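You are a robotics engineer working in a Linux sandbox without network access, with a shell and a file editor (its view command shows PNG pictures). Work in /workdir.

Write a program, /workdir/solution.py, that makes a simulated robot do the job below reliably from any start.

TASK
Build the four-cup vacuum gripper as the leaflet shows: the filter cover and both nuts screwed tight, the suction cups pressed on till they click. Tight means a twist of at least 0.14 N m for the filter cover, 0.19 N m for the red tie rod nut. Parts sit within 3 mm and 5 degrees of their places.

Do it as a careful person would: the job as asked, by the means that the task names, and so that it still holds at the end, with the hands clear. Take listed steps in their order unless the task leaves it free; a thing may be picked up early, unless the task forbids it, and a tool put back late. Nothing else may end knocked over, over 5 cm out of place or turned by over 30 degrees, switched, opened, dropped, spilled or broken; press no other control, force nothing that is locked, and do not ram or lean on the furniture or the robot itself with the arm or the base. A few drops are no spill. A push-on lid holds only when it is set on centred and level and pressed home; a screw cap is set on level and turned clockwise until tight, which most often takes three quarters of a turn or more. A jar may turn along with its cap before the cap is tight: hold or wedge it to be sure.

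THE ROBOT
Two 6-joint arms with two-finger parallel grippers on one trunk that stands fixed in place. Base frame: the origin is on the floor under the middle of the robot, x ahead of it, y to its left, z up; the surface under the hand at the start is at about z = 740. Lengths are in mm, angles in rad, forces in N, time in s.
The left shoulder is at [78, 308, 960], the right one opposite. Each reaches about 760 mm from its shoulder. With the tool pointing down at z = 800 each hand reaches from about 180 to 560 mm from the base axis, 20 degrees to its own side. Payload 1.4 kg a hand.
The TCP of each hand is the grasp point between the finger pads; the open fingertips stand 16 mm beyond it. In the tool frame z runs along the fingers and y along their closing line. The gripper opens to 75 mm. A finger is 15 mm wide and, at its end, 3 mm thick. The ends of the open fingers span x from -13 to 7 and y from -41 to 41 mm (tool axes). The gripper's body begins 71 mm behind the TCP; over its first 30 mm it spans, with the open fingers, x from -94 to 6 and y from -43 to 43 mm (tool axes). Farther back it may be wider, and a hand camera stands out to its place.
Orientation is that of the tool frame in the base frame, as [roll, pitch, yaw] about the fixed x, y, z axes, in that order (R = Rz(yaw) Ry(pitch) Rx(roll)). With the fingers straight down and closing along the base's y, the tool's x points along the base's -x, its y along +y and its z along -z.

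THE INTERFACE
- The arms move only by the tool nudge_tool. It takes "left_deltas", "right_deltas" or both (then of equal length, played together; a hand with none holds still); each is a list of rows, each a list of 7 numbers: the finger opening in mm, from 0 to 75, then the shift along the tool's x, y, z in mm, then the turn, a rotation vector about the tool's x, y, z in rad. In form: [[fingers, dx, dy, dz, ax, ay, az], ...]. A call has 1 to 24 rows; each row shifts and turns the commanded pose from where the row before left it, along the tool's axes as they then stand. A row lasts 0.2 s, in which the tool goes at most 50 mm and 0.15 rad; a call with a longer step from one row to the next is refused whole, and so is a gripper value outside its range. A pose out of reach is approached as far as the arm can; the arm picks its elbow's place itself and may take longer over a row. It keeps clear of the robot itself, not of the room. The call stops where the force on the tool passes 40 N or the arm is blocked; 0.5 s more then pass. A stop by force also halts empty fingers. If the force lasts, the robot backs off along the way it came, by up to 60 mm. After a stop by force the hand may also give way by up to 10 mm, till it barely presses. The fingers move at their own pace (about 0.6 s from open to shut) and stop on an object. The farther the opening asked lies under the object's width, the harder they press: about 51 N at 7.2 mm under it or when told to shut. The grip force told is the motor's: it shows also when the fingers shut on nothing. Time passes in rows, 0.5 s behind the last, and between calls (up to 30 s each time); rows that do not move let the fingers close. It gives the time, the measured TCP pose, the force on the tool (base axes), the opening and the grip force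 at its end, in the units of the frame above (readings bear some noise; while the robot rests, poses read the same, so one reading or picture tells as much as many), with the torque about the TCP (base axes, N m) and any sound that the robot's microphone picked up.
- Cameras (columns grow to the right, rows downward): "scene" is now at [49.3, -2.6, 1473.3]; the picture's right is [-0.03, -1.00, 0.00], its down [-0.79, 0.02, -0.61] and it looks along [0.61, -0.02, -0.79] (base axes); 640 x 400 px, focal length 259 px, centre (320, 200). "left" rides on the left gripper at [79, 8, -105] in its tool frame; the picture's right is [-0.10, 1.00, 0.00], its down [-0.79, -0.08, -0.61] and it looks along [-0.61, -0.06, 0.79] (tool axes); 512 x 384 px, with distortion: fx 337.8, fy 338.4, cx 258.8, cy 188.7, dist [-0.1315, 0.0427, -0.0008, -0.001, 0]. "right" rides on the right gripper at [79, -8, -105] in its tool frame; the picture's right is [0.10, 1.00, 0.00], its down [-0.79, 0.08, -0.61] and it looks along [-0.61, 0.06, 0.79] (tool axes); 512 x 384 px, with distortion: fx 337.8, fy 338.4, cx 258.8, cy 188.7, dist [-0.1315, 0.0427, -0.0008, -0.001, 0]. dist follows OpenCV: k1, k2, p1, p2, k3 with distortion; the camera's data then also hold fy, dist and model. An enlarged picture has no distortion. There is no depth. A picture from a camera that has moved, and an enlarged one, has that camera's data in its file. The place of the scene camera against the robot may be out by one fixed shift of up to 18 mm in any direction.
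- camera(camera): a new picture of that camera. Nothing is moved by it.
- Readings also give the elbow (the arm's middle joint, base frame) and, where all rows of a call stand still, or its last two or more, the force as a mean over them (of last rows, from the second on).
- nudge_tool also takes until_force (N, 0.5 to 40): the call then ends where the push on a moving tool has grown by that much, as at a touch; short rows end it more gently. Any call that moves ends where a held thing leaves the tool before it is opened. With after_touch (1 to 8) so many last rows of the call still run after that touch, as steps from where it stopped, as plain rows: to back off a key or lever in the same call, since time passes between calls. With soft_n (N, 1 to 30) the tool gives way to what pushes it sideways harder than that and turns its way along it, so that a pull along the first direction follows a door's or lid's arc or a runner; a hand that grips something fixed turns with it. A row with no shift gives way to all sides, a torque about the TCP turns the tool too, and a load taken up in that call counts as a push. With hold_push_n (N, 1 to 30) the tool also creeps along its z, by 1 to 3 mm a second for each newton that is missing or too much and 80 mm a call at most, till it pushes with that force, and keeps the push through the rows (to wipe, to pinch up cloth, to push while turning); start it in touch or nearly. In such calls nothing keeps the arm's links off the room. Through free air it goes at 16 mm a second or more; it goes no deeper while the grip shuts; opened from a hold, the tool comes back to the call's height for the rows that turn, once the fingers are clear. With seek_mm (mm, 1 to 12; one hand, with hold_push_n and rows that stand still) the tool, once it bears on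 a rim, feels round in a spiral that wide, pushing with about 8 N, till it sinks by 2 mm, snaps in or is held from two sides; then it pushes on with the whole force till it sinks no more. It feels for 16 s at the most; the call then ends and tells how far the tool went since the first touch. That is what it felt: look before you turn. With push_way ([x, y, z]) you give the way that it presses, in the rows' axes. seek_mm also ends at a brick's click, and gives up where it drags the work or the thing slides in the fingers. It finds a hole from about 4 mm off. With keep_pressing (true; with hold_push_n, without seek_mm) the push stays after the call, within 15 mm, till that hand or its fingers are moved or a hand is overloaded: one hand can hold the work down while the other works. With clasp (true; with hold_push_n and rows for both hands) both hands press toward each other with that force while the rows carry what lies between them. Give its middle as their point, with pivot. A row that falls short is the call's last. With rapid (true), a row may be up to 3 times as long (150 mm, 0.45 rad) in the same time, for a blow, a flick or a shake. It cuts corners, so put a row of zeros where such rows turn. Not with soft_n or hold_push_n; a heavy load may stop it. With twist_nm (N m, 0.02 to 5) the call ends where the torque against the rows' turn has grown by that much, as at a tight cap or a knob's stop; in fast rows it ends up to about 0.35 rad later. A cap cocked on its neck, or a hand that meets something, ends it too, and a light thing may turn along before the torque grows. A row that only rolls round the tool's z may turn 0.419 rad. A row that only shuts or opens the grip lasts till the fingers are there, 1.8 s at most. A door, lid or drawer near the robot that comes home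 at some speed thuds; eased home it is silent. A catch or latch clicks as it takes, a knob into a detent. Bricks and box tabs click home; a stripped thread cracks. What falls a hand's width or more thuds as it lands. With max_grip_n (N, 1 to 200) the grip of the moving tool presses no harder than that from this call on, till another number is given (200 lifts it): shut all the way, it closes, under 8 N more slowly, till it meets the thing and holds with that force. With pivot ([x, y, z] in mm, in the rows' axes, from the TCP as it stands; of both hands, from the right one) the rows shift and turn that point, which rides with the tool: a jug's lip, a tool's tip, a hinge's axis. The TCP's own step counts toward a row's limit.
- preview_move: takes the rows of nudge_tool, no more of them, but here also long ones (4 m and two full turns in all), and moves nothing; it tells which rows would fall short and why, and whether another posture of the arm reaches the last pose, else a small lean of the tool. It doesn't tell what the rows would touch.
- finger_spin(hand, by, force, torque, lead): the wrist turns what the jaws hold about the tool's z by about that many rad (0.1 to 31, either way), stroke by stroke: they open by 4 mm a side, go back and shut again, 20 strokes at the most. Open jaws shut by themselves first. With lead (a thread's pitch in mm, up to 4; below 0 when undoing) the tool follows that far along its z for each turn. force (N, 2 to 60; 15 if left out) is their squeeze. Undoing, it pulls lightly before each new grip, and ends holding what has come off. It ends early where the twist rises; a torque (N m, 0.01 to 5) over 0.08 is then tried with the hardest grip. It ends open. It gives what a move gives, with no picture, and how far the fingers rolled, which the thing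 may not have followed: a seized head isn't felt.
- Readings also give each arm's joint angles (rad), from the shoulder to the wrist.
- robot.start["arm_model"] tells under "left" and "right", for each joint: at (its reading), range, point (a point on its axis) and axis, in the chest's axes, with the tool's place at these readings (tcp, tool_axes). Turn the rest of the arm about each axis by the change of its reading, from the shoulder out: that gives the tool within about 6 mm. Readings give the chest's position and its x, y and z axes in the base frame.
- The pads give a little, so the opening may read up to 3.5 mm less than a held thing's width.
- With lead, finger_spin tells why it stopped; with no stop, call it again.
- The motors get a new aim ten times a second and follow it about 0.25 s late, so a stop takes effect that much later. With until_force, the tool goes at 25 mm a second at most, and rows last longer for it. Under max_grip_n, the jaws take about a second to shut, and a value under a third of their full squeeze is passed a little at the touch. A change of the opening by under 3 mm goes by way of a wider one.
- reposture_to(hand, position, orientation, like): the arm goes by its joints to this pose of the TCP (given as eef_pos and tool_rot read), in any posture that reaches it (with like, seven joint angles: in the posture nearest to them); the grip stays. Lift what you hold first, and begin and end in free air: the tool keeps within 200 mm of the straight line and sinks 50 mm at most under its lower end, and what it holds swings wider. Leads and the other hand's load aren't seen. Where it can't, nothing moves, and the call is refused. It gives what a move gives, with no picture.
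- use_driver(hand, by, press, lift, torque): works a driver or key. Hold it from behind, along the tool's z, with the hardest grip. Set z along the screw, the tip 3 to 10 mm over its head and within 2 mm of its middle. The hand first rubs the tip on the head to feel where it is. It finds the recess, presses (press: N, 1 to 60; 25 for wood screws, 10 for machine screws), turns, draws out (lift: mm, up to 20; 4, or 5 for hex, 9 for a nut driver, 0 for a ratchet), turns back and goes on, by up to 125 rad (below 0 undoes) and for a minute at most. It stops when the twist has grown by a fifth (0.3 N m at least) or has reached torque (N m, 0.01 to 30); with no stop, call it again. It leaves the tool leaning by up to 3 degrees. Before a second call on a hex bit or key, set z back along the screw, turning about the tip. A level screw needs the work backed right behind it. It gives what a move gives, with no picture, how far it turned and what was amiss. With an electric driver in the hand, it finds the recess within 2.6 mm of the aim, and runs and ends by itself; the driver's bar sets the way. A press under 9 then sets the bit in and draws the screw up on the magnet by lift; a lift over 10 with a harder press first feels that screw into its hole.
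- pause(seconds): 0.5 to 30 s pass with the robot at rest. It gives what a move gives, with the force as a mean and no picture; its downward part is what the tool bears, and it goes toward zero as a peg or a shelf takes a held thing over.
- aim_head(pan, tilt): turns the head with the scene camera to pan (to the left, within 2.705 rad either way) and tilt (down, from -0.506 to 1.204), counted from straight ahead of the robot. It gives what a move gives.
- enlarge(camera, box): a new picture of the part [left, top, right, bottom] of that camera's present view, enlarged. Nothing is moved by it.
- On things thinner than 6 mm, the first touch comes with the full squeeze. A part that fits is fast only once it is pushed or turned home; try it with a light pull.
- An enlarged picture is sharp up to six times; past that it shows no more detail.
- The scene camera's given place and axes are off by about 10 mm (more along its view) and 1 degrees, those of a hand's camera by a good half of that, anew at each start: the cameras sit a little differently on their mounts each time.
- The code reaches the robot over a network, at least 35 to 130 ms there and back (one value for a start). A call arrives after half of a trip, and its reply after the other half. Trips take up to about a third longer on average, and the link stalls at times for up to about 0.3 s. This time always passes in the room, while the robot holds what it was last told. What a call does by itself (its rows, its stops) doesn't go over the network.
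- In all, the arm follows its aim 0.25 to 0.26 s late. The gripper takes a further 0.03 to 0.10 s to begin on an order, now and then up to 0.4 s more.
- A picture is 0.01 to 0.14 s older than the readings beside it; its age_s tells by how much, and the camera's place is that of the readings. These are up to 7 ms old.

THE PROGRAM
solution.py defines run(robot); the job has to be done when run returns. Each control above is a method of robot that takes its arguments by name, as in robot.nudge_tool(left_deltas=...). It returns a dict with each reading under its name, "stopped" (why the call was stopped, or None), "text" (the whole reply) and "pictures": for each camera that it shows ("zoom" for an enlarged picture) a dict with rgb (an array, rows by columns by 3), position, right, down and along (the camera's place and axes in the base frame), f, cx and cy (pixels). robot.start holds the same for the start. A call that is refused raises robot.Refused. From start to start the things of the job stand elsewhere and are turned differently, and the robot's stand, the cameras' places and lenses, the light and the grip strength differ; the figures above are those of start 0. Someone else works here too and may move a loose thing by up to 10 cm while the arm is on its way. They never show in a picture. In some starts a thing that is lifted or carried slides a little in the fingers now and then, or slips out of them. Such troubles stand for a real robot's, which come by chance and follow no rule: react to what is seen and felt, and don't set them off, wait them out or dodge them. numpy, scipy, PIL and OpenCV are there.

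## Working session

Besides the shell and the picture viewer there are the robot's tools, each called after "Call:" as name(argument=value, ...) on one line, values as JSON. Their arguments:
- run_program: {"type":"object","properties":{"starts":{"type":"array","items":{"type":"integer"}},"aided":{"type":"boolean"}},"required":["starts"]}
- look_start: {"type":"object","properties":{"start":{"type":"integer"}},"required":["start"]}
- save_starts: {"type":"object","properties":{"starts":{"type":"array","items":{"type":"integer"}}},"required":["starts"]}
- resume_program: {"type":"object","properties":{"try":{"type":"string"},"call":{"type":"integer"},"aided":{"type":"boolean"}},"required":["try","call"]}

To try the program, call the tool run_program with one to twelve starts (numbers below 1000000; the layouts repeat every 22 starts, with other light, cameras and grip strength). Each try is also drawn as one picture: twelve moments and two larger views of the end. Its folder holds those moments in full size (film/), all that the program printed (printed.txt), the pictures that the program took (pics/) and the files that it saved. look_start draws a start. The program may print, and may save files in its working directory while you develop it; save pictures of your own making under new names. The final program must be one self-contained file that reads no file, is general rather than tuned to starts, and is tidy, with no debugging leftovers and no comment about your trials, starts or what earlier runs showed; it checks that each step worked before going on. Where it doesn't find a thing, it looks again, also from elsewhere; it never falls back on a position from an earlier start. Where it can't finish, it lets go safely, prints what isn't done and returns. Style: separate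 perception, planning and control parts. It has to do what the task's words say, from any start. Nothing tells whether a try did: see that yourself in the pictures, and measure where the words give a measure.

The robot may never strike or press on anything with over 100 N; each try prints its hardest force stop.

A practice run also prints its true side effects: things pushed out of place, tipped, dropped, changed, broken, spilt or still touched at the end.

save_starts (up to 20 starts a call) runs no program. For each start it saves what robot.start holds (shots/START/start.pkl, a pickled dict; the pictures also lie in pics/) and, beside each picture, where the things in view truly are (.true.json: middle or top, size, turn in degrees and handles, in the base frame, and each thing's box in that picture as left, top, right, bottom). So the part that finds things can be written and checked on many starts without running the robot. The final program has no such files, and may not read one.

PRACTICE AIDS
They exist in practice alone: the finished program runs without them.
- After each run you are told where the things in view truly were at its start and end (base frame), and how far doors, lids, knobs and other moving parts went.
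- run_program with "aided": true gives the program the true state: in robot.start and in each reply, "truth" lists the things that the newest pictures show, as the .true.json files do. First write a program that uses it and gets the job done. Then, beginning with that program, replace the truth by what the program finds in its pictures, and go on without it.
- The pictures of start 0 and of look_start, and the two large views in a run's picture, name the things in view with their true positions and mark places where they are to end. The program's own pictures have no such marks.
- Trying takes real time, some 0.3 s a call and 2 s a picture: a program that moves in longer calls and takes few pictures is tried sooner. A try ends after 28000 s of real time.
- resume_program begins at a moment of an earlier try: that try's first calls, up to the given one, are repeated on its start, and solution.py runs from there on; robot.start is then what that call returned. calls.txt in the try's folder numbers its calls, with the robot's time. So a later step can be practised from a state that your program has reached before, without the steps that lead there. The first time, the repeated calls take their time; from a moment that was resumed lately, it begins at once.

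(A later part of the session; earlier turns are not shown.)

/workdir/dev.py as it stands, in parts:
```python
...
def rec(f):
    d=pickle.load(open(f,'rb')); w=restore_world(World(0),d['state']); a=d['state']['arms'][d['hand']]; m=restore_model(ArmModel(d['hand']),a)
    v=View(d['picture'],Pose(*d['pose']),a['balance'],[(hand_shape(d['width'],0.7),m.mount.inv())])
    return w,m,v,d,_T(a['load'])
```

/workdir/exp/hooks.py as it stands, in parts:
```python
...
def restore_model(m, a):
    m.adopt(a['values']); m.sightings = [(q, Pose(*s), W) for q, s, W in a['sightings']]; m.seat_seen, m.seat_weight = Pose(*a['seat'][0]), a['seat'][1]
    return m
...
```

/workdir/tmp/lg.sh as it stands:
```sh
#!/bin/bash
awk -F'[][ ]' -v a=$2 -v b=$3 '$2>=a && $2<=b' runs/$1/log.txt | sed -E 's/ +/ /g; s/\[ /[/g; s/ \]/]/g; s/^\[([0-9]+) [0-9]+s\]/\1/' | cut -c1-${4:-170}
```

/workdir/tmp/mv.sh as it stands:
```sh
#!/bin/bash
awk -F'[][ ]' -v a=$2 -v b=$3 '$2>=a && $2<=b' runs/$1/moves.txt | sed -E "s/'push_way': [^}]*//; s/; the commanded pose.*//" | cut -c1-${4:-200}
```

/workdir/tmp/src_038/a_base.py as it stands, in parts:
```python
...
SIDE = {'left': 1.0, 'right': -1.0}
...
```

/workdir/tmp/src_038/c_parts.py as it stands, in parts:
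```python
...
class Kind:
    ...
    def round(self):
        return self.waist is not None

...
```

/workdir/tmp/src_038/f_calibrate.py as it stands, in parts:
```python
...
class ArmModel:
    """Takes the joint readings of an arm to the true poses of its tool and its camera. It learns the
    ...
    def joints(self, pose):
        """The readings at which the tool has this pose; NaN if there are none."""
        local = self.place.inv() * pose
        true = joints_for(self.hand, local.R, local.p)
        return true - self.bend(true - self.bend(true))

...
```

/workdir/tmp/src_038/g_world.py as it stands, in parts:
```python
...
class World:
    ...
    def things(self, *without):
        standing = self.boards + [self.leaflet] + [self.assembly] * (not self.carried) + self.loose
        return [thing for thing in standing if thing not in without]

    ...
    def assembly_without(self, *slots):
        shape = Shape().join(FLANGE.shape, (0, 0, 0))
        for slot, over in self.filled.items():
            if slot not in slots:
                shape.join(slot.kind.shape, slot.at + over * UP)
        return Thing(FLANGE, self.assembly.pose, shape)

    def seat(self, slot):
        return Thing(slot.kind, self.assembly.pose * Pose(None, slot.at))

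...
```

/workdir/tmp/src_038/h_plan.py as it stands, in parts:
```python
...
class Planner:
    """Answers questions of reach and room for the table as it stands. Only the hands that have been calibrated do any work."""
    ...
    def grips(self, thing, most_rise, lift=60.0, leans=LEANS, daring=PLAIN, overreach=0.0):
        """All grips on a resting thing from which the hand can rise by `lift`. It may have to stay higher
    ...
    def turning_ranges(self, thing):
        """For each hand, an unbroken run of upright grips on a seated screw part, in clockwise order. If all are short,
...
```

```bash
cd /workdir; uptime; free -m; df -h . /tmp | tail -2; ls -d runs/03[89]* ; for d in runs/038*; do echo $d $(ls $d | wc -l) $(tail -1 $d/log.txt 2>/dev/null | cut -c1-120); done; ps aux --sort=-%cpu | head -8 | cut -c1-200
```

```text
 08:56:26 up  2:24,  0 users,  load average: 8.42, 19.64, 21.19
               total        used        free      shared  buff/cache   available
Mem:            3984         413        2796          13        1025        3571
Swap:              0           0           0
/dev/vda        252G  7.1G   75G   9% /
/dev/vda        252G  7.1G   75G   9% /
runs/038_start101
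runs/038_start102
runs/038_start103
runs/038_start107
runs/038_start113
runs/038_start76
runs/038_start86
runs/038_start89
runs/038_start90
runs/038_start92
runs/038_start95
runs/038_start99
runs/038_start101 560 [1291 2288s] load 0.84 [ 0.06 0. -0.07] [-0.1 0. 0. ] at [-1.35 -0.01 8.49] 30.4
runs/038_start102 523 [1282 2314s] VERIFY nut 8.2 0.72 TRUE[-6.1 13. 6.1] tilt0 yaw-141.0
runs/038_start103 535 [1313 2327s] SURVEY missing []
runs/038_start107 567 [1336 2323s] stroke 60 [-1.33 0.88 -0.23] [ -0.4 0.2 -59.5] 0.07
runs/038_start113 547 [1235 2206s] assembly 0.76 597 [0.51 0.04 0.28] [-0. -0.1 -0. ] TRUE[-11.4 15.2 -0.3] tilt0 yaw-124.0
runs/038_start76 522 [1228 2172s] assembly 0.74 777 [0.19 0.52 0.28] [-0.1 0.1 0. ] TRUE[-14.1 4. -0.3] tilt0 yaw100.0
runs/038_start86 561 [1312 2353s] stroke 135 [-0.24 -0.85 -0.14] [-0. 0.2 -5.5] -0.01
runs/038_start89 541 [1336 2298s] VERIFY nut 2.6 0.75 TRUE[17.3 7.9 1.8] tilt0 yaw-143.0
runs/038_start90 525 [1247 2210s] stroke 135 [-1.86 1.79 -0.5 ] [ -0. -0.4 -134.5] 0.02
runs/038_start92 545 [1327 2347s] VERIFY nut 4.3 0.73 TRUE[ -2.3 -13.7 3.9] tilt0 yaw-172.0
runs/038_start95 545 [1287 2233s] stroke 135 [ 0.68 0.23 -0.52] [ -0.6 -0.3 -134.4] 0.02
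runs/038_start99 557 [1238 2222s] seek [ 0.39 -0.91 0.36] [-0.3 -0. -0.1] [0.5, 0.3, -1.0]
USER       PID %CPU %MEM    VSZ   RSS TTY      STAT START   TIME COMMAND
root        51  8.9  0.0      0     0 ?        S    06:32  12:51 [kswapd0]
agent     4954  4.7  0.0   5504  2768 ?        S    08:56   0:00 bash /dev/fd/3
root         1  1.1  0.3  65244 13120 ?        S<Ll 06:32   1:36 /process_api --firecracker-init --addr 0.0.0.0:2024 --max-ws-buffer-size 32768 --block-local-connections --log-vsock-port 5002 --contro
root       353  0.8  0.0      0     0 ?        I<   06:32   1:10 [kworker/1:1H-kblockd]
root      4793  0.2  0.0      0     0 ?        I    08:55   0:00 [kdamond.0]
root      4755  0.1  0.0      0     0 ?        I    07:26   0:09 [kworker/0:1-events]
```

```bash
cd /workdir && for d in runs/038*; do echo "== $d"; grep -E 'cwd|SETBACK|TRACEBACK|FORCED|slid|after |SLIDE|HINDR|TAKE BACK|REFUSED|DRAG' $d/log.txt | cut -c1-190; done
```

```text
== runs/038_start101
[0 0s] cwd /workdir/runs/038_start101 None 0
== runs/038_start102
[0 0s] cwd /workdir/runs/038_start102 None 0
[668 1115s] SETBACK the arm was stopped on its way: stopped in row 16 (right hand): the held thing left the tool; the commanded pose is now the measured one
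[843 1385s] PLAN DRAG [667.78  92.85 744.1 ] left -120.0 [-120.    0.    0.] [ 0.7  -0.4  -0.59] [616.18  76.99 744.1 ] 60 0 drag
[874 1429s] PLAN DRAG [629.74  77.98 744.07] right -120.0 [-190.53  110.      0.  ] [ 0.48 -0.13 -0.87] [497.88  97.54 744.07] 6 0 drag
== runs/038_start103
[0 0s] cwd /workdir/runs/038_start103 None 0
[1288 2301s] SETBACK the fingers missed the nut
== runs/038_start107
[0 0s] cwd /workdir/runs/038_start107 8 1
[563 917s] FORCED SLIDE True
[563 917s] PLAN SLIDE [-67.61  18.12   0.  ] [0. 0. 0.] left [-1.   0.  72.5] 0 0 slide
[571 936s] slid [13.41 -3.64 -0.52] [-0.9 -2.4 -0.7] [2.8, -0.7, -0.7] 31.6
[587 945s] after slide [15.93 -3.03  0.01] [ 0.   0.  -0.8]
[587 945s] HINDRANCE None
[587 945s] PLAN SLIDE [80.  0.  0.] [0. 0. 0.] left [-1.   0.  72.5] 0 0 slide
[595 984s] slid [-14.9   -1.08  -0.96] [0.1 3.  0.2] [-4.2, 0.0, 0.2] 31.6
[633 1040s] PLAN SLIDE [-12.04 -13.2   -0.01] [-0.  -0.   1.8] left [-1.   0.  72.5] 0 0 slide
[641 1054s] slid [ 7.96  8.4  -0.55] [ 0.9 -1.5 -0.1] [2.5, 2.6, 0.1] 31.6
[657 1063s] after back [ 9.67 10.75  0.01] [0.  0.  0.3]
== runs/038_start113
[0 0s] cwd /workdir/runs/038_start113 None 0
== runs/038_start76
[0 0s] cwd /workdir/runs/038_start76 14 1
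[769 1221s] FORCED SLIDE True
[769 1221s] PLAN SLIDE [ 18.12 -67.61   0.  ] [0. 0. 0.] left [-1.   0.  72.5] 0 0 slide
[777 1238s] slid [-8.54 18.19 -1.29] [3.  2.2 0.8] [-1.3, 4.8, -0.8] 31.6
[798 1248s] after slide [-8.34 21.    0.  ] [0.  0.  1.1]
[798 1248s] PLAN SLIDE [-7.94 45.77 -0.  ] [-0. -0.  2.] left [-1.   0.  72.5] 0 0 slide
[807 1280s] slid [  5.87 -16.76  -1.1 ] [-2.7 -1.4 -0.8] [0.9, -4.2, 0.7] 31.6
[828 1289s] after back [  6.25 -19.85   0.  ] [-0.   0.  -0.9]
== runs/038_start86
[0 0s] cwd /workdir/runs/038_start86 None 0
== runs/038_start89
[0 0s] cwd /workdir/runs/038_start89 2 0
[394 642s] FORCED SLIDE True
[394 642s] PLAN SLIDE [ 18.12 -67.61   0.  ] [0. 0. 0.] right [-17.95   0.    32.08] 12 0 slide
[403 664s] slid [ 0.16 12.17 -1.09] [ 1.5 -0.5  0.9] [-0.1, 2.3, -0.7] 38.0
[424 674s] after slide [-1.1  14.34  0.  ] [-0.  -0.   1.6]
[612 958s] SETBACK the fingers missed the spring
[1151 1902s] SETBACK the nut is not where it was
== runs/038_start90
[0 0s] cwd /workdir/runs/038_start90 4 1
[457 752s] FORCED SLIDE True
[457 752s] PLAN SLIDE [-18.12 -67.61   0.  ] [0. 0. 0.] left [-17.95   0.    32.08] 12 0 slide
[465 769s] slid [ 3.36  5.5  -0.37] [ 0.5 -0.1  1. ] [-0.7, 3.8, 0.4] 37.9
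[486 780s] after slide [ 5.52  8.13 -0.  ] [-0.   0.   0.9]
[486 780s] PLAN SLIDE [11.04 56.63  0.  ] [ 0.  -0.   6.2] left [-17.95   0.    32.08] 12 0 slide
[494 812s] slid [-1.99 -6.01 -0.82] [-0.7  0.2 -0.7] [0.4, -2.0, 0.9] 37.9
[515 822s] after back [-2.83 -5.93  0.  ] [-0.  0. -1.]
[852 1344s] PLAN DRAG [568.36  84.37 744.12] left 120.0 [-170.    0.    0.] [ 0.42 -0.42 -0.81] [479.68 121.06 744.12] 136 0 drag
== runs/038_start92
[0 0s] cwd /workdir/runs/038_start92 7 0
[112 205s] SETBACK the suction cup is not where it was
[181 312s] SETBACK the spring has slipped out of the fingers
[234 400s] SETBACK the flange has slipped out of the fingers
[235 401s] SETBACK the arm was stopped on its way: stopped in row 1 (right hand): the held thing left the tool; the commanded pose is now the measured one
[654 1076s] FORCED SLIDE True
[654 1076s] PLAN SLIDE [  0. -70.   0.] [0. 0. 0.] left [-1.   0.  72.5] 0 0 slide
[663 1099s] slid [-2.12 15.6  -1.92] [2.8 1.3 0.7] [-1.0, 3.7, -0.4] 31.8
[679 1110s] after slide [-0.78 17.94  0.  ] [ 0.  -0.   1.1]
== runs/038_start95
[0 0s] cwd /workdir/runs/038_start95 11 1
[749 1152s] FORCED SLIDE True
[749 1152s] PLAN SLIDE [  0. -70.   0.] [0. 0. 0.] left [-1.   0.  72.5] 0 0 slide
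[758 1176s] slid [-2.85 15.25 -1.07] [2.4 0.8 0.7] [0.3, 3.1, -1.3] 31.7
[779 1186s] after slide [-1.79 18.4   0.01] [0.  0.  1.1]
[779 1186s] PLAN SLIDE [ 3.85 46.83 -0.01] [-0. -0.  6.] left [-1.   0.  72.5] 0 0 slide
[787 1218s] slid [  1.11 -14.33  -1.43] [-2.  -0.4 -1.3] [0.1, -3.9, 0.0] 31.7
[808 1227s] after back [  1.45 -17.     0.01] [-0.   0.  -1.6]
== runs/038_start99
[0 0s] cwd /workdir/runs/038_start99 19 0
[966 1628s] SETBACK the flange is not where it was
```

```bash
cd /workdir && cat src/d_view.py
```

```text
# ======================================================================================
# Perception: pictures, and fitting solid models to their edges
# ======================================================================================

OUTLINE_STEP = 4.0


class View:
    """An undistorted picture, the pose of its camera and whatever else hides things in it."""

    def __init__(self, picture, pose, balance=(1, 1, 1), screens=()):
        self.picture, self.balance, self.pose, self.screens = picture, balance, pose, list(screens)
        self.f = float(picture['f'])
        self.centre = vec(picture['cx'] - 0.5, picture['cy'] - 0.5)
        self.size = vec(*np.shape(picture['rgb'])[1::-1])

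    def rgb(self):
        return np.asarray(self.picture['rgb'], np.float32) * np.asarray(self.balance, np.float32)

    def smooth(self):
        return cv2.GaussianBlur(self.rgb, (0, 0), 0.7)

    def glare(self):
        return self.picture['glare'] if 'glare' in self.picture else np.max(self.picture['rgb'], axis=-1) > 252

    def reduced(self, factor):
        """The same view with so many times fewer pixels each way."""
        if factor == 1:
            return self
        width, height = (self.size // factor).astype(int)

        def shrink(image):
            image = np.asarray(image, np.float32)[:height * factor, :width * factor]
            return cv2.resize(image, (width, height), interpolation=cv2.INTER_AREA)

        picture = {key: self.picture[key] / factor for key in ('f', 'cx', 'cy')}
        picture.update(rgb=shrink(self.picture['rgb']), glare=shrink(self.glare) > 0.6)
        return View(picture, self.pose, self.balance, self.screens)

    def project(self, points):
        local = (np.asarray(points, float) - self.pose.p) @ self.pose.R
        return local[..., :2] / np.maximum(local[..., 2:], 1.0) * self.f + self.centre

    def rays(self, pixels):
        flat = (np.asarray(pixels, float) - self.centre) / self.f
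        rays = np.concatenate([flat, np.ones(flat.shape[:-1] + (1,))], axis=-1) @ self.pose.R.T
        return rays / np.linalg.norm(rays, axis=-1, keepdims=True)

    def on_level(self, pixels, z):
        rays = self.rays(pixels)
        return self.pose.p + rays * ((z - self.pose.p[2]) / np.minimum(rays[..., 2:], -0.02))

    def scale(self, point):
        """Pixels per mm at a point."""
        return self.f / max(float((point - self.pose.p) @ self.pose.axis), 30.0)

    def holds(self, pixels, margin=0.0):
        return np.all((pixels >= margin) & (pixels <= self.size - 1 - margin), axis=-1)

    def sample(self, image, pixels):
        pixels = pixels.astype(np.float32)
        return cv2.remap(image, pixels[..., 0], pixels[..., 1], cv2.INTER_LINEAR, borderMode=cv2.BORDER_REPLICATE)

    def occluders(self):
        """The screens are fixed to the camera; here they are in the base frame."""
        return [(shape, self.pose * pose) for shape, pose in self.screens]


def stitch(pictures):
    """One picture from overlapping enlargements of a camera at rest, with their brightness evened out."""
    first = pictures[0]
    corners = np.round([(first['cx'] - p['cx'], first['cy'] - p['cy']) for p in pictures]).astype(int)
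    low = corners.min(0)
    height, width = first['rgb'].shape[:2]
    size = corners.max(0) - low + (width, height)
    canvas, glare = np.zeros((size[1], size[0], 3), np.float32), np.zeros(size[::-1], bool)
    for picture, (u, v) in zip(pictures, corners - low):
        tile, place = picture['rgb'].astype(np.float32), np.s_[v:v + height, u:u + width]
        shared = (canvas[place][..., 1] > 30) & (tile[..., 1] > 30) & (tile.max(-1) < 250) & ~glare[place]
        glare[place] = tile.max(-1) > 252
        if shared.sum() > 500:
            tile *= np.median(canvas[place][shared][:, 1] / tile[shared][:, 1])
        canvas[place] = tile
    return dict(rgb=canvas, glare=glare, f=first['f'], cx=first['cx'] - low[0], cy=first['cy'] - low[1])


def merge(first, second, limbs):
    """One picture from two that differ in where an arm stands, given as a line of pixels in each:
    every pixel comes from the picture in which the arm is farther from it."""
    blank = np.ones(first['glare'].shape, np.uint8)
    gaps = [cv2.distanceTransform(cv2.polylines(blank.copy(), [limb.astype(np.int32)], False, 0), cv2.DIST_L2, 3) for limb in limbs]
    gain, later = np.median((first['rgb'][..., 1] + 1) / (second['rgb'][..., 1] + 1)), gaps[1] > gaps[0]
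    return dict(first, rgb=np.where(later[..., None], gain * second['rgb'], first['rgb']), glare=np.where(later, second['glare'], first['glare']))


def table_balance(view, ground):
    """The gains that make the table grey, from points most of which lie bare on it."""
    pixels = view.project(ground)
    u, v = pixels[view.holds(pixels, 2)].astype(int).T
    rgb = view.smooth[v, u] / view.balance
    usable = ~view.glare[v, u] & (rgb[:, 1] > 0.6 * np.percentile(rgb[:, 1], 75))
    ratios = np.log((rgb[usable] + 1) / (rgb[usable, 1:2] + 1))
    crowd = (np.linalg.norm(ratios[:, None] - ratios[None, ::5], axis=-1) < 0.025).sum(1)
    return np.exp(-np.median(ratios[np.linalg.norm(ratios - ratios[crowd.argmax()], axis=1) < 0.04], axis=0))


class Outline:
    """Samples of the edges of some bodies that are visible in a view."""

    def __init__(self, view, bodies, others=(), step=OUTLINE_STEP, margin=3):
        eye = view.pose.p
        points, tangents, owner, index = [], [], [], []
        for k, (shape, pose) in enumerate(bodies):
            spacing = 2.0 ** (round(2 * math.log2(step / view.scale(pose(shape.middle)))) / 2)
            p, t = shape.edges(pose.R.T @ (eye - pose.p), spacing)
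            points.append(pose(p))
            tangents.append(t @ pose.R.T)
            owner.append(np.full(len(p), k))
            index.append(np.arange(len(p)))
        points, tangents, owner, index = (np.concatenate(a) for a in (points, tangents, owner, index))
        pixels = view.project(points)
        along = view.project(points + 0.1 * tangents) - pixels
        length = np.linalg.norm(along, axis=1)
        depth = (points - eye) @ view.pose.axis
        keep = np.flatnonzero(view.holds(pixels, margin) & (depth > 30) & (length * depth > 0.025 * view.f))
        points, pixels, owner, index = points[keep], pixels[keep], owner[keep], index[keep]
        normals = along[keep][:, ::-1] * (1, -1) / length[keep, None]
        distance = np.linalg.norm(points - eye, axis=1)
        reach = np.clip(0.25 * view.f / distance, 0.6, 1.5)[:, None]
        everything = list(bodies) + list(others)
        sides = [cast_all(everything, eye, view.rays(pixels + s * reach * normals)) for s in (-1, 1)]
        slack = 0.8 + 2.5 * reach[:, 0] * distance / view.f
        seen = np.maximum(sides[0][0], sides[1][0]) > distance - slack
        for s in (-1, 1):
            hidden = cast_all(view.occluders(), eye, view.rays(pixels + s * 2.5 * normals))[0]
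            seen &= hidden > distance
        self.points, self.pixels, self.normals = points[seen], pixels[seen], normals[seen]
        self.owner, self.index = owner[seen], index[seen]
        self.sides = np.c_[sides[0][1], sides[1][1]][seen]

    def __len__(self):
        return len(self.points)


def edge_contrast(before, after):
    """How much two colours differ, with changes of hue counted more than changes of brightness."""
    change = (after - before) / ((after + before).mean(-1, keepdims=True) / 2 + 20)
    grey = change.mean(-1, keepdims=True)
    hue = after / (after.mean(-1, keepdims=True) + 20) - before / (before.mean(-1, keepdims=True) + 20)
    hue -= hue.mean(-1, keepdims=True)
    return np.sqrt(grey[..., 0] ** 2 + 1.5 * (hue ** 2).sum(-1))


def find_edges(view, outline, reach):
    """For each sample the offset along its normal to the likeliest edge, and that edge's weight."""
    steps = np.arange(-math.ceil(reach) - 3, math.ceil(reach) + 3.1, 0.5)
    pixels = outline.pixels[:, None] + steps[None, :, None] * outline.normals[:, None]
    sideways = 1.3 * outline.normals[:, None, ::-1] * (1, -1)
    colours = sum(view.sample(view.smooth, pixels + s * sideways) for s in (-1, 0, 1)) / 3
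    slope = np.linalg.norm(colours[:, 4:] - colours[:, :-4], axis=2)[:, 1:-1]
    contrast = edge_contrast(colours[:, :-6], colours[:, 6:])
    steps = steps[3:-3]
    strength = contrast / (contrast + 0.12)
    peak = (slope[:, 1:-1] >= slope[:, :-2]) & (slope[:, 1:-1] > slope[:, 2:])
    score = peak * (strength * np.exp(-0.5 * (steps / (0.7 * reach)) ** 2))[:, 1:-1]
    best = score.argmax(1) + 1
    row = np.arange(len(best))
    a, b, c = slope[row, best - 1], slope[row, best], slope[row, best + 1]
    offset = steps[best] + 0.5 * np.clip(0.5 * (a - c) / np.minimum(a - 2 * b + c, -1e-6), -0.5, 0.5)
    weight = np.clip((strength[row, best] - 0.2) / 0.4, 0, 1) * (score.max(1) > 0)
    return offset, weight


def edge_jacobian(view, outline, pivot):
    """How the samples move along their normals as the bodies shift, and turn about the pivot."""
    local = (outline.points - view.pose.p) @ view.pose.R
    n = outline.normals
    gradient = np.c_[n, -(n * local[:, :2]).sum(1) / local[:, 2]] * (view.f / local[:, 2:]) @ view.pose.R.T
    return np.c_[gradient, np.cross(outline.points - pivot, gradient)]


class Fit:
    """The result of a fit: the motion that was found, how sure it is and how well the edges agree."""

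    def __init__(self, motion, information, support, count):
        self.motion, self.information, self.support, self.count = motion, information, support, count


def pose_prior(shift, turn, axes=np.eye(3)):
    """The information matrix for standard deviations along and about the given axes."""
    prior = np.zeros((6, 6))
    prior[:3, :3] = axes @ np.diag(np.ones(3) / np.square(shift)) @ axes.T
    prior[3:, 3:] = axes @ np.diag(np.ones(3) / np.square(turn)) @ axes.T
    return prior


def solve_edges(rows, reach, prior, so_far):
    """One robust step toward the edges found, from (Jacobian, offset, weight) of each view: the step,
    its information and the share of the edges that agree with it."""
    J, offset, weight = (np.concatenate(a) for a in zip(*rows))
    step = np.zeros(len(prior))
    for width in (0.6 * reach, 0.4 * reach, 0.3 * reach):
        w = weight / (1 + ((offset - J @ step) / width) ** 2) ** 2 / (0.5 * reach) ** 2 * min(1.0, 150 / len(J))
        information = (J * w[:, None]).T @ J
        step = np.linalg.solve(information + prior, J.T @ (w * offset) - prior @ so_far)
    return step, information, float(np.mean(weight * np.exp(-0.5 * (offset - J @ step) ** 2)))


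def fit_edges(views, bodies, others=(), reaches=(6, 4, 3, 2, 2), prior=None, pivot=None):
    """Moves the bodies as one till their edges lie on those of the views. prior is the information
    matrix of the motion (shift, and turn about the pivot) around no motion at all."""
    pivot = bodies[0][1](bodies[0][0].middle) if pivot is None else pivot
    prior = pose_prior(30, 0.3) if prior is None else prior
    start = now = Pose(None, pivot)
    information, support, rows = np.zeros((6, 6)), 0.0, []
    for reach in reaches:
        motion, factor = now * start.inv(), 2 ** max(0, math.ceil(math.log2(reach / 8)))
        moved = [(shape, motion * pose) for shape, pose in bodies]
        outlines = [(view, Outline(view, moved, others)) for view in (view.reduced(factor) for view in views)]
        rows = [(edge_jacobian(view, outline, now.p), *find_edges(view, outline, reach / factor))
                for view, outline in outlines if len(outline)]
        if not rows:
            return Fit(motion, information, 0.0, 0)
        step, information, support = solve_edges(rows, reach / factor, prior, start.twist_to(now))
        now = now.nudged(step)
    return Fit(now * start.inv(), information, support, sum(len(row[1]) for row in rows))
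```

```bash
cd /workdir && sed -i "s/print(pic\['rgb'\].shape); del d/SP=Pose(*d['state']['scene']); del d/; s/picture_pose(pic)/SP/g" tmp/mem.py && ./py tmp/mem.py | cut -c1-150; ls runs/038_start101/pics | wc -l; ls runs/038_start101/pics | tail -3; du -sh runs/038_start101/pics
```

```text
import rss 96 peak 96
loaded rss 123 peak 136
22.891921997070312
read rss 151 peak 292
15.762397527694702
read2 rss 123 peak 295
gc rss 123 peak 295
4 left 0 sim 1025 cpu 31 legs 30 maxcost 5.4 | SITE [385.72  15.74 740.  ] 80 ['suction cup', 'spacer', 'spring']
mock rss 251 peak 295
gc rss 251 peak 295
512
989_zoom.png
999_zoom.json
999_zoom.png
69M	runs/038_start101/pics
```

```bash
cd /workdir && tmp/lg.sh 038_start103 1255 1320 150; tmp/lg.sh 038_start89 1135 1175 150;  tmp/lg.sh 038_start89 600 615 150
```

```text
1255 assembly 0.71 639 [-0.5 -0.33 -0.67] [0. 0. -0.] TRUE[7.5 7.1 0.7] tilt0 yaw113.0
1255 VERIFY nut 8.3 0.75 TRUE[7.8 7. 7.2] tilt0 yaw-106.0
1258 stroke 90 [0.58 -0.56 -1.8] [-0.1 -0.5 -89.3] 0.01 
1264 assembly 0.69 622 [-0.53 -1.07 -0.51] [0. 0. -0.2] TRUE[8. 8.2 0.5] tilt0 yaw113.0
1264 VERIFY nut 8.0 0.77 TRUE[8.6 8.3 7.1] tilt0 yaw167.0
1267 stroke 90 [0.18 2.02 -1.17] [-0. -0.6 -89.2] 0.05 
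1273 assembly 0.77 551 [-0.28 -0.04 -0.23] [-0.1 -0. -0.1] TRUE[8.4 8.2 0.2] tilt0 yaw113.0
1273 VERIFY nut 7.4 0.82 TRUE[9.2 8.1 6.6] tilt0 yaw78.0
1275 stroke 90 [3.12 -0.45 -0.72] [0.2 -0.1 -90.] 0.01 
1281 assembly 0.73 1257 [0.8 0.28 0.39] [-0. -0.1 0.] TRUE[7.7 8. -0.4] tilt0 yaw113.0
1281 VERIFY nut 6.0 0.76 TRUE[8.5 8. 5.1] tilt0 yaw-11.0
1288 SETBACK the fingers missed the nut
1313 SURVEY missing [] 
1136 load 0.68 [-2.22 -0.08 -1.13] [0.1 -0.4 -0.] at [-3.32 -0. 7.22] 25.1 TRUE[-325.4 163.7 66.2] tilt0 yaw-106.0
1139 load 0.68 [0. -0. -0.19] [-0.1 0. 0.] at [-3.24 -0. 7.1] 25.1 TRUE[-74.2 -0.7 67.5] tilt0 yaw-106.0
1139 put down 0.0
1147 sight nut 0.71 0.73 [-0.07 -0.08 1.21] [-0.4 -0.1 -0.] TRUE[-71.9 -1.7 98.3] tilt0 yaw-106.0
1147 PLAN nut [430.9 -9.29 756.71] l dir60 lean0 sl0 op42 > l dir45 lean0 sl0 op42 0.5 final
1151 sight nut 0.0 -0.57 [-2.93 23.55 -0.01] [-0. -0. -0.] TRUE[-69. -25.3 98.3] tilt0 yaw-106.0
1151 SETBACK the nut is not where it was
1169 SURVEY missing [] TRUE[17.6 7.4 -0.] tilt0 yaw-106.0
1169 PLAN nut [495.66 -14.1 755.55] l dir-75 lean24 sl24 op42 > l dir0 lean24 sl24 op42 1.6 stop
1173 sight nut 0.68 0.86 [-0.61 -0.42 0.85] [-0.1 0. 0.] TRUE[17.9 8.5 -1.4] tilt0 yaw52.0
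602 assembly 0.75 523 [-0.74 0.65 -0.01] [0. 0.1 0.1] TRUE[18.5 8.5 0.] tilt0 yaw-103.0
602 VERIFY spring -0.2 0.75 TRUE[18.1 8.3 0.] tilt0 yaw47.0
602 CHECKPOINT before spring 120.0
602 PLAN spring [734.2 -230.28 750.] r dir56 lean48 sl48 op40 > r dir120 lean42 sl42 op34 3.7 stop
605 sight spring 0.54 0.36 [5.53 1.89 0.02] [-0.4 0. -0.] TRUE[10.3 6.3 -0.] tilt0 yaw-152.0
608 again [-0.98 -0.35 -6.37] [-0. 0.6 -0.1]
609 at grip [-0.24 -0.5 -1.24] [0. 0.1 -0.1]
610 width 0.0 17.4
612 SETBACK the fingers missed the spring
```

```bash
cd /workdir && tmp/mv.sh 038_start103 1276 1300 260; tmp/lg.sh 038_start102 655 700 150; for s in 101 102 103 107 113 76 86 89 90 92 95 99; do echo $s $(grep CHECKPOINT runs/038_start$s/log.txt | tail -1 | cut -c1-60) strokes $(grep -c 'stroke' runs/038_start$s/log.txt) seeks $(grep -c ' seek' runs/038_start$s/log.txt) stops $(grep -c 'stopped' runs/038_start$s/moves.txt) thud $(grep -c 'thud' runs/038_start$s/moves.txt); done
```

```text
[1276 2269.3] nudge l 4  p [456.4, 96.2, 873.8] F [0.6, -0.3, 1.1] T [-0.01, -0.05, -0.07] w 25.2 12.4 
[1277 2270.1] nudge l 1  p [456.7, 95.6, 873.5] F [-0.2, 0.01, 0.04] T [0.01, 0.01, 0.01] w 36.0 0.2 
[1278 2271.4] nudge l 21  p [455.8, 93.1, 872.0] F [-0.8, 0.4, -0.3] T [-0.01, -0.01, 0.02] w 36.0 0.0 ['left hand out of reach, approached as far as the arm can: row 3 (row 3: joint 6 at its end (1 is at the shoulder); short by 2.0 mm and 0.07 rad)']
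[1279 2272.6] pause r 0 {'seconds': 0.5} p [348.8, -346.0, 1153.7] F [0.33, 0.13, 0.02] T [-0.03, 0.01, -0.04] w 42.0 0.0 
[1280 2273.7] pause r 0 {'seconds': 0.5} p [348.8, -346.0, 1153.7] F [-0.04, 0.22, 0.24] T [-0.01, -0.03, 0.01] w 42.0 0.1 
[1282 2282.2] nudge l 24  p [442.6, 75.6, 872.2] F [-0.1, -0.9, -0.3] T [-0.01, -0.02, 0.0] w 36.0 0.0 
[1283 2287.6] nudge l 24  p [423.9, 51.0, 874.1] F [0.4, 0.6, -0.2] T [0.01, 0.03, 0.0] w 36.0 0.1 
[1284 2293.0] nudge l 24  p [403.3, 29.0, 875.5] F [-0.4, 0.8, -0.5] T [-0.01, 0.01, -0.01] w 36.0 0.0 
[1285 2295.0] nudge l 7  p [401.4, 27.5, 875.0] F [-0.1, -0.1, -0.9] T [-0.01, -0.01, 0.0] w 36.0 0.0 
[1286 2297.8] nudge l 1 {'max_grip_n': 15.0} p [400.3, 27.7, 874.9] F [-0.06, 0.22, -0.21] T [-0.04, 0.01, 0.0] w 0.5 0.1 
[1287 2298.8] nudge l 1  p [400.5, 27.5, 875.1] F [-0.62, 0.35, 0.06] T [0.0, 0.01, 0.0] w 36.5 0.0 
[1288 2300.7] nudge l 6  p [399.8, 28.1, 911.1] F [-0.4, -0.5, 0.4] T [-0.04, -0.06, -0.01] w 36.5 0.1 
[1289 2306.2] nudge l 24  p [294.8, 512.8, 1121.7] F [0.6, -0.1, 0.4] T [-0.01, 0.04, 0.02] w 36.5 0.1 
[1290 2307.8] nudge l 5  p [231.0, 537.2, 1149.7] F [-0.5, -0.8, -1.1] T [-0.01, 0.04, 0.01] w 36.5 0.1 
[1291 2308.9] aim_h r 0 {'pan': 0.387, 'tilt': 1.0} p [348.7, -346.0, 1153.8] F [0.5, -0.5, 0.0] T [-0.02, 0.01, 0.01] w 42.0 0.1 
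[1293 2313.5] nudge l 19  p [426.2, -72.5, 1055.4] F [-2.7, 2.7, -2.1] T [-0.01, -0.02, -0.05] w 36.5 0.0 
657 assembly 0.8 462 [0.02 0.62 0.2] [0. -0.1 0.1] TRUE[-6.6 14.3 -0.2] tilt0 yaw117.0
657 VERIFY spring 0.3 0.84 TRUE[-5.1 14.2 -0.3] tilt0 yaw-9.0
657 CHECKPOINT before plunger -40.0
657 PLAN plunger [464.18 -408.63 778.22] r dir0 lean0 sl0 op37 > r dir120 lean0 sl0 op37 0.0 final
660 sight plunger 0.82 0.58 [-0.45 -0.27 0.3] [0.1 -0.1 0.] TRUE[-5.7 16. -0.5] tilt0 yaw-9.0
663 at grip [-0.8 0.28 0.01] [-0.2 -0.2 -0.1]
667 load 0.81 [-0.43 0.02 -0.72] [0. -0.4 0.] at [-1.35 0.01 7.47] 18.4 TRUE[-5.9 15.1 -0.9] tilt1 yaw-9.0
668 SETBACK the arm was stopped on its way: stopped in row 16 (right hand): the held thing left the tool; the commanded pose is now the measured one
687 SURVEY missing [] TRUE[-6.3 13.6 -0.] tilt0 yaw117.0
687 PLAN plunger [443.1 11.88 770.23] r dir135 lean0 sl0 op37 > r dir-15 lean0 sl0 op37 0.0 final
690 sight plunger 0.82 0.63 [-0.59 -0.12 0.31] [0.1 0.1 0.] TRUE[-6.5 13.3 -0.5] tilt0 yaw62.0
691 again [1.82 3.31 6.02] [0.5 -0.6 0.2]
694 again [-1.78 -1.93 -4.68] [-0.4 0.6 0.]
695 at grip [-0.34 -0.88 -0.42] [-0.1 0.2 0.]
699 load 0.79 [-0.28 -0.07 -0.45] [-0.2 -0.1 -0.] at [-0.91 0. 9.33] 18.4 TRUE[-6.1 13. -0.8] tilt1 yaw62.0
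101 [1272 2246s] CHECKPOINT before suction cup -40.0 strokes 46 seeks 1 stops 3 thud 0
102 [1257 2245s] CHECKPOINT screw nut strokes 35 seeks 3 stops 4 thud 1
103 [1246 2203s] CHECKPOINT screw nut strokes 36 seeks 3 stops 3 thud 0
107 [1165 1980s] CHECKPOINT screw nut strokes 50 seeks 0 stops 2 thud 0
113 [1221 2176s] CHECKPOINT before suction cup 40.0 strokes 46 seeks 1 stops 4 thud 0
76 [1211 2131s] CHECKPOINT before suction cup -40.0 strokes 46 seeks 0 stops 3 thud 0
86 [1174 2002s] CHECKPOINT screw nut strokes 49 seeks 0 stops 3 thud 0
89 [1228 2031s] CHECKPOINT screw nut strokes 42 seeks 0 stops 3 thud 0
90 [1137 1906s] CHECKPOINT screw nut strokes 46 seeks 0 stops 2 thud 0
92 [1264 2175s] CHECKPOINT screw nut strokes 37 seeks 1 stops 5 thud 0
95 [1175 1938s] CHECKPOINT screw nut strokes 46 seeks 0 stops 2 thud 0
99 [1215 2152s] CHECKPOINT before suction cup 40.0 strokes 48 seeks 3 stops 6 thud 0
```

```bash
cd /workdir && sed -n '/^def joint_slack/,/^$/p;/^def joints_for/,/^$/p;/LIMITS\|JOINT_/p' src/a_base.py | head -50; cat > tmp/t1.py <<'E'
from dev import *
for f in sorted(glob.glob('runs/038_start103/v12[5-8]*_verify.pkl')):
    w,m,v,d,l=rec(f); models={h:restore_model(ArmModel(h),d['state']['arms'][h]) for h in SIDE}
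    slot=list(w.filled)[-1]; P=Planner(w,models,w.things(w.assembly)+[w.assembly_without(slot)])
    run=P.turning_ranges(w.seat(slot))['left']; G=[g for g in P.grips(w.seat(slot),2.0,40.0,[0.0]) if g.hand=='left']
    print(f[-16:], 'q6',round(d['q'][5],2), 'run',[round(m.joints(g.pose)[5],2) for g in run], 'all',sorted(round(float(m.joints(g.pose)[5]),1) for g in G))
E
./py tmp/t1.py | sed 's/np.float64//g'; grep -c "out of reach" runs/038*/moves.txt | tr '\n' ' '; grep -h "out of reach" runs/038*/moves.txt | sed 's/.*\(row [0-9]*: .*\)/\1/' | cut -c1-110 | head -30
```

```text
JOINT_LOW = vec(-2.45, -1.2, 0.33, -1.535, 0.2, -2.059)
JOINT_HIGH = vec(1.7, 2.0, 2.9, 1.535, 2.94, 2.059)
JOINT_STIFFNESS = vec(80, 80, 80, 10, 10, 10)
def joints_for(hand, R, p):
    """Elbow-up joint angles for one tool pose or a stack of them, whatever their limits; NaN where the arm is too short."""
    s = SIDE[hand]
    wrist = R @ (-TOOL_OFFSET, 0, -TOOL_LENGTH) + p - shoulder(hand)
    swing = np.arctan2(wrist[..., 1], wrist[..., 0])
    cos, sin = np.cos(swing)[..., None], np.sin(swing)[..., None]
    ahead, aside = cos * R[..., 0, :] + sin * R[..., 1, :], cos * R[..., 1, :] - sin * R[..., 0, :]
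    pitch = np.arctan2(-ahead[..., 2], -R[..., 2, 2])
    side_tilt, roll = np.arcsin(np.clip(aside[..., 2], -1, 1)), np.arctan2(-aside[..., 0], aside[..., 1])
    x = np.hypot(wrist[..., 0], wrist[..., 1]) - SHOULDER_OUT + WRIST_DROP * np.sin(pitch)
    z = wrist[..., 2] + WRIST_DROP * np.cos(pitch)
    span, forearm = np.hypot(x, z), math.hypot(*FOREARM)
    span = np.where((span > 100) & (span < UPPER_ARM + forearm), span, np.nan)
    upper = np.arctan2(x, z) - np.arccos((UPPER_ARM ** 2 + span ** 2 - forearm ** 2) / (2 * UPPER_ARM * span))
    lower = math.atan2(FOREARM[1], FOREARM[0]) - np.arctan2(z - UPPER_ARM * np.cos(upper), x - UPPER_ARM * np.sin(upper))
    return np.stack([-s * swing, upper, lower - upper + math.pi / 2, wrap(pitch - lower + math.pi / 2),
                     s * side_tilt + math.pi / 2, s * roll], axis=-1)

def joint_slack(q):
    """How far the joint that is nearest to a limit is from it; negative beyond the limits or out of reach."""
    return np.nan_to_num(np.minimum(q - JOINT_LOW, JOINT_HIGH - q).min(-1), nan=-1.0)
    return np.nan_to_num(np.minimum(q - JOINT_LOW, JOINT_HIGH - q).min(-1), nan=-1.0)

    return jacobian @ force / JOINT_STIFFNESS
v1255_verify.pkl q6 1.99 run [(1.99), (1.72), (1.46), (1.2), (0.95), (0.71), (0.47)] all [-1.8, -1.5, -1.2, -1.0, -0.7, -0.5, -0.3, 0.5, 0.7, 1.0, 1.2, 1.5, 1.7, 2.0]
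v1264_verify.pkl q6 1.98 run [(-0.25), (-0.49), (-0.73), (-0.98), (-1.23), (-1.49), (-1.75)] all [-1.8, -1.5, -1.2, -1.0, -0.7, -0.5, -0.2, 0.5, 0.7, 1.0, 1.2, 1.5, 1.7]
v1273_verify.pkl q6 -0.24 run [(1.72), (1.46), (1.21), (0.96), (0.71), (0.47), (0.23)] all [-1.7, -1.5, -1.2, -1.0, -0.7, -0.5, -0.2, 0.2, 0.5, 0.7, 1.0, 1.2, 1.5, 1.7]
v1281_verify.pkl q6 -2.05 run [(-0.25), (-0.49), (-0.73), (-0.98), (-1.23), (-1.49), (-1.75)] all [-1.8, -1.5, -1.2, -1.0, -0.7, -0.5, -0.2, 0.5, 0.7, 1.0, 1.2, 1.5, 1.7]
runs/038_start101/moves.txt:0 runs/038_start102/moves.txt:0 runs/038_start103/moves.txt:1 runs/038_start107/moves.txt:1 runs/038_start113/moves.txt:0 runs/038_start76/moves.txt:0 runs/038_start86/moves.txt:0 runs/038_start89/moves.txt:0 runs/038_start90/moves.txt:0 runs/038_start92/moves.txt:2 runs/038_start95/moves.txt:0 runs/038_start99/moves.txt:0 row 3: joint 6 at its end (1 is at the shoulder); short by 2.0 mm and 0.07 rad)']
row 5: joint 4 at its end (1 is at the shoulder); short by 5.0 mm and 0.0 rad)']
row 17: joint 4 at its end (1 is at the shoulder); short by 31.0 mm and 0.052 rad)']
row 17: joint 6 at its end (1 is at the shoulder); short by 11.0 mm and 0.052 rad)']
```

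```bash
cd /workdir && grep -h -B2 -A2 "out of reach" runs/038_start92/moves.txt runs/038_start107/moves.txt | cut -c1-150; grep -h "stopped" runs/038*/moves.txt | sed 's/.*\(stopped[^;]*\).*/\1/; s/row [0-9]*/row N/' | cut -c1-110 | sort | uniq -c | sort -rn | head; grep -h "stopped" runs/038*/moves.txt | grep -v twist_nm | grep -v seek_mm | cut -c1-260 | head
```

```text
[233 400.3] pause r 0 {'seconds': 0.5} p [622.0, -63.0, 851.8] F [1.35, 0.8, -0.1] T [-0.02, 0.05, -0.01] w 0.0 34.8 
[235 401.4] nudge r 18  p [622.3, -66.1, 852.4] F [-0.9, -0.3, 0.1] T [-0.03, 0.05, -0.01] w 0.0 35.3 ['stopped in row 1 (right hand): the held thing 
[236 405.5] nudge r 18  p [366.6, -445.8, 1172.5] F [0.2, 0.4, 0.0] T [0.04, -0.01, 0.02] w 0.0 35.4 ['right hand out of reach, approached as far as t
[237 406.6] aim_h r 0 {'pan': 0.0, 'tilt': 1.0} p [366.7, -445.8, 1172.5] F [-0.2, -0.4, 1.2] T [-0.01, 0.01, 0.01] w 0.0 35.1 
[249 424.3] nudge r 17  p [571.3, -42.7, 840.4] F [0.1, 0.5, 0.1] T [0.02, 0.03, -0.01] w 40.0 0.1 
--
[919 1491.3] nudge l 7  p [457.7, 260.8, 797.1] F [0.3, -0.4, -1.5] T [-0.04, 0.02, -0.03] w 27.4 55.1 
[920 1492.5] pause r 0 {'seconds': 0.5} p [309.1, -454.5, 1152.2] F [0.21, 0.03, -0.36] T [0.0, 0.01, 0.0] w 37.4 0.1 
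[922 1497.1] nudge l 21  p [306.4, -55.8, 943.0] F [1.2, -1.6, -1.1] T [0.03, 0.05, -0.01] w 27.4 55.1 ['left hand out of reach, approached as far as 
[923 1498.2] pause r 0 {'seconds': 0.5} p [309.0, -454.6, 1152.4] F [-0.27, 0.0, -0.06] T [-0.01, 0.0, 0.0] w 37.4 0.1 
[924 1499.3] pause r 0 {'seconds': 0.5} p [309.0, -454.6, 1152.4] F [0.01, 0.13, -0.36] T [-0.04, -0.02, -0.01] w 37.4 0.1 
--
[1160 1975.7] nudge l 4  p [447.9, 145.6, 884.6] F [1.3, -0.4, 2.6] T [-0.06, 0.05, -0.01] w 24.8 19.3 
[1161 1976.7] nudge l 1  p [448.0, 146.2, 880.8] F [0.29, -0.35, 0.58] T [0.0, 0.02, 0.01] w 41.9 0.0 
[1162 1978.3] nudge l 6  p [446.8, 148.2, 909.3] F [-2.4, 1.5, -0.6] T [0.01, -0.01, 0.01] w 41.9 0.1 ['left hand out of reach, approached as far as t
[1163 1979.3] pause r 0 {'seconds': 0.5} p [309.3, -453.3, 1148.4] F [0.17, -0.06, -0.06] T [-0.01, 0.0, 0.02] w 42.1 0.1 
[1164 1980.4] pause r 0 {'seconds': 0.5} p [309.3, -453.3, 1148.4] F [-0.13, -0.2, 0.0] T [-0.01, -0.01, 0.0] w 42.1 0.0 
     25 stopped in row N (left hand): the torque grew by the amount asked
      5 stopped in row N (right hand): the torque grew by the amount asked
      4 stopped in row N (left hand): it sank and bears again, or is held from two sides
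      2 stopped in row N (right hand): the held thing left the tool
      2 stopped in row N (right hand): it sank and bears again, or is held from two sides
      1 stopped in row N (right hand): the force on the tool passed its limit at 40 N (the readings are from after the
      1 stopped in row N (left hand): the held thing left the tool
[668 1115.0] nudge r 24  p [444.9, -177.6, 915.8] F [-0.1, -0.2, 0.1] T [0.0, -0.01, 0.01] w 0.0 0.1 ['heard: thud', 'stopped in row 16 (right hand): the held thing left the tool; the commanded pose is now the measured one']
[582 916.6] nudge r 1 {'max_grip_n': 45.0} p [536.2, -109.6, 764.0] F [0.06, -0.65, 1.58] T [0.03, -0.03, 0.01] w 16.6 21.8 ['stops so far: 1, the hardest at 40 N', 'stopped in row 1 (right hand): the force on the tool passed its limit at 40 N (the readings ar
[179 311.2] nudge l 7  p [425.6, 21.3, 798.6] F [-0.3, -1.6, 0.4] T [0.02, 0.0, -0.02] w 0.0 39.3 ['stopped in row 7 (left hand): the held thing left the tool; the commanded pose is now the measured one']
[235 401.4] nudge r 18  p [622.3, -66.1, 852.4] F [-0.9, -0.3, 0.1] T [-0.03, 0.05, -0.01] w 0.0 35.3 ['stopped in row 1 (right hand): the held thing left the tool; the commanded pose is now the measured one']
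```

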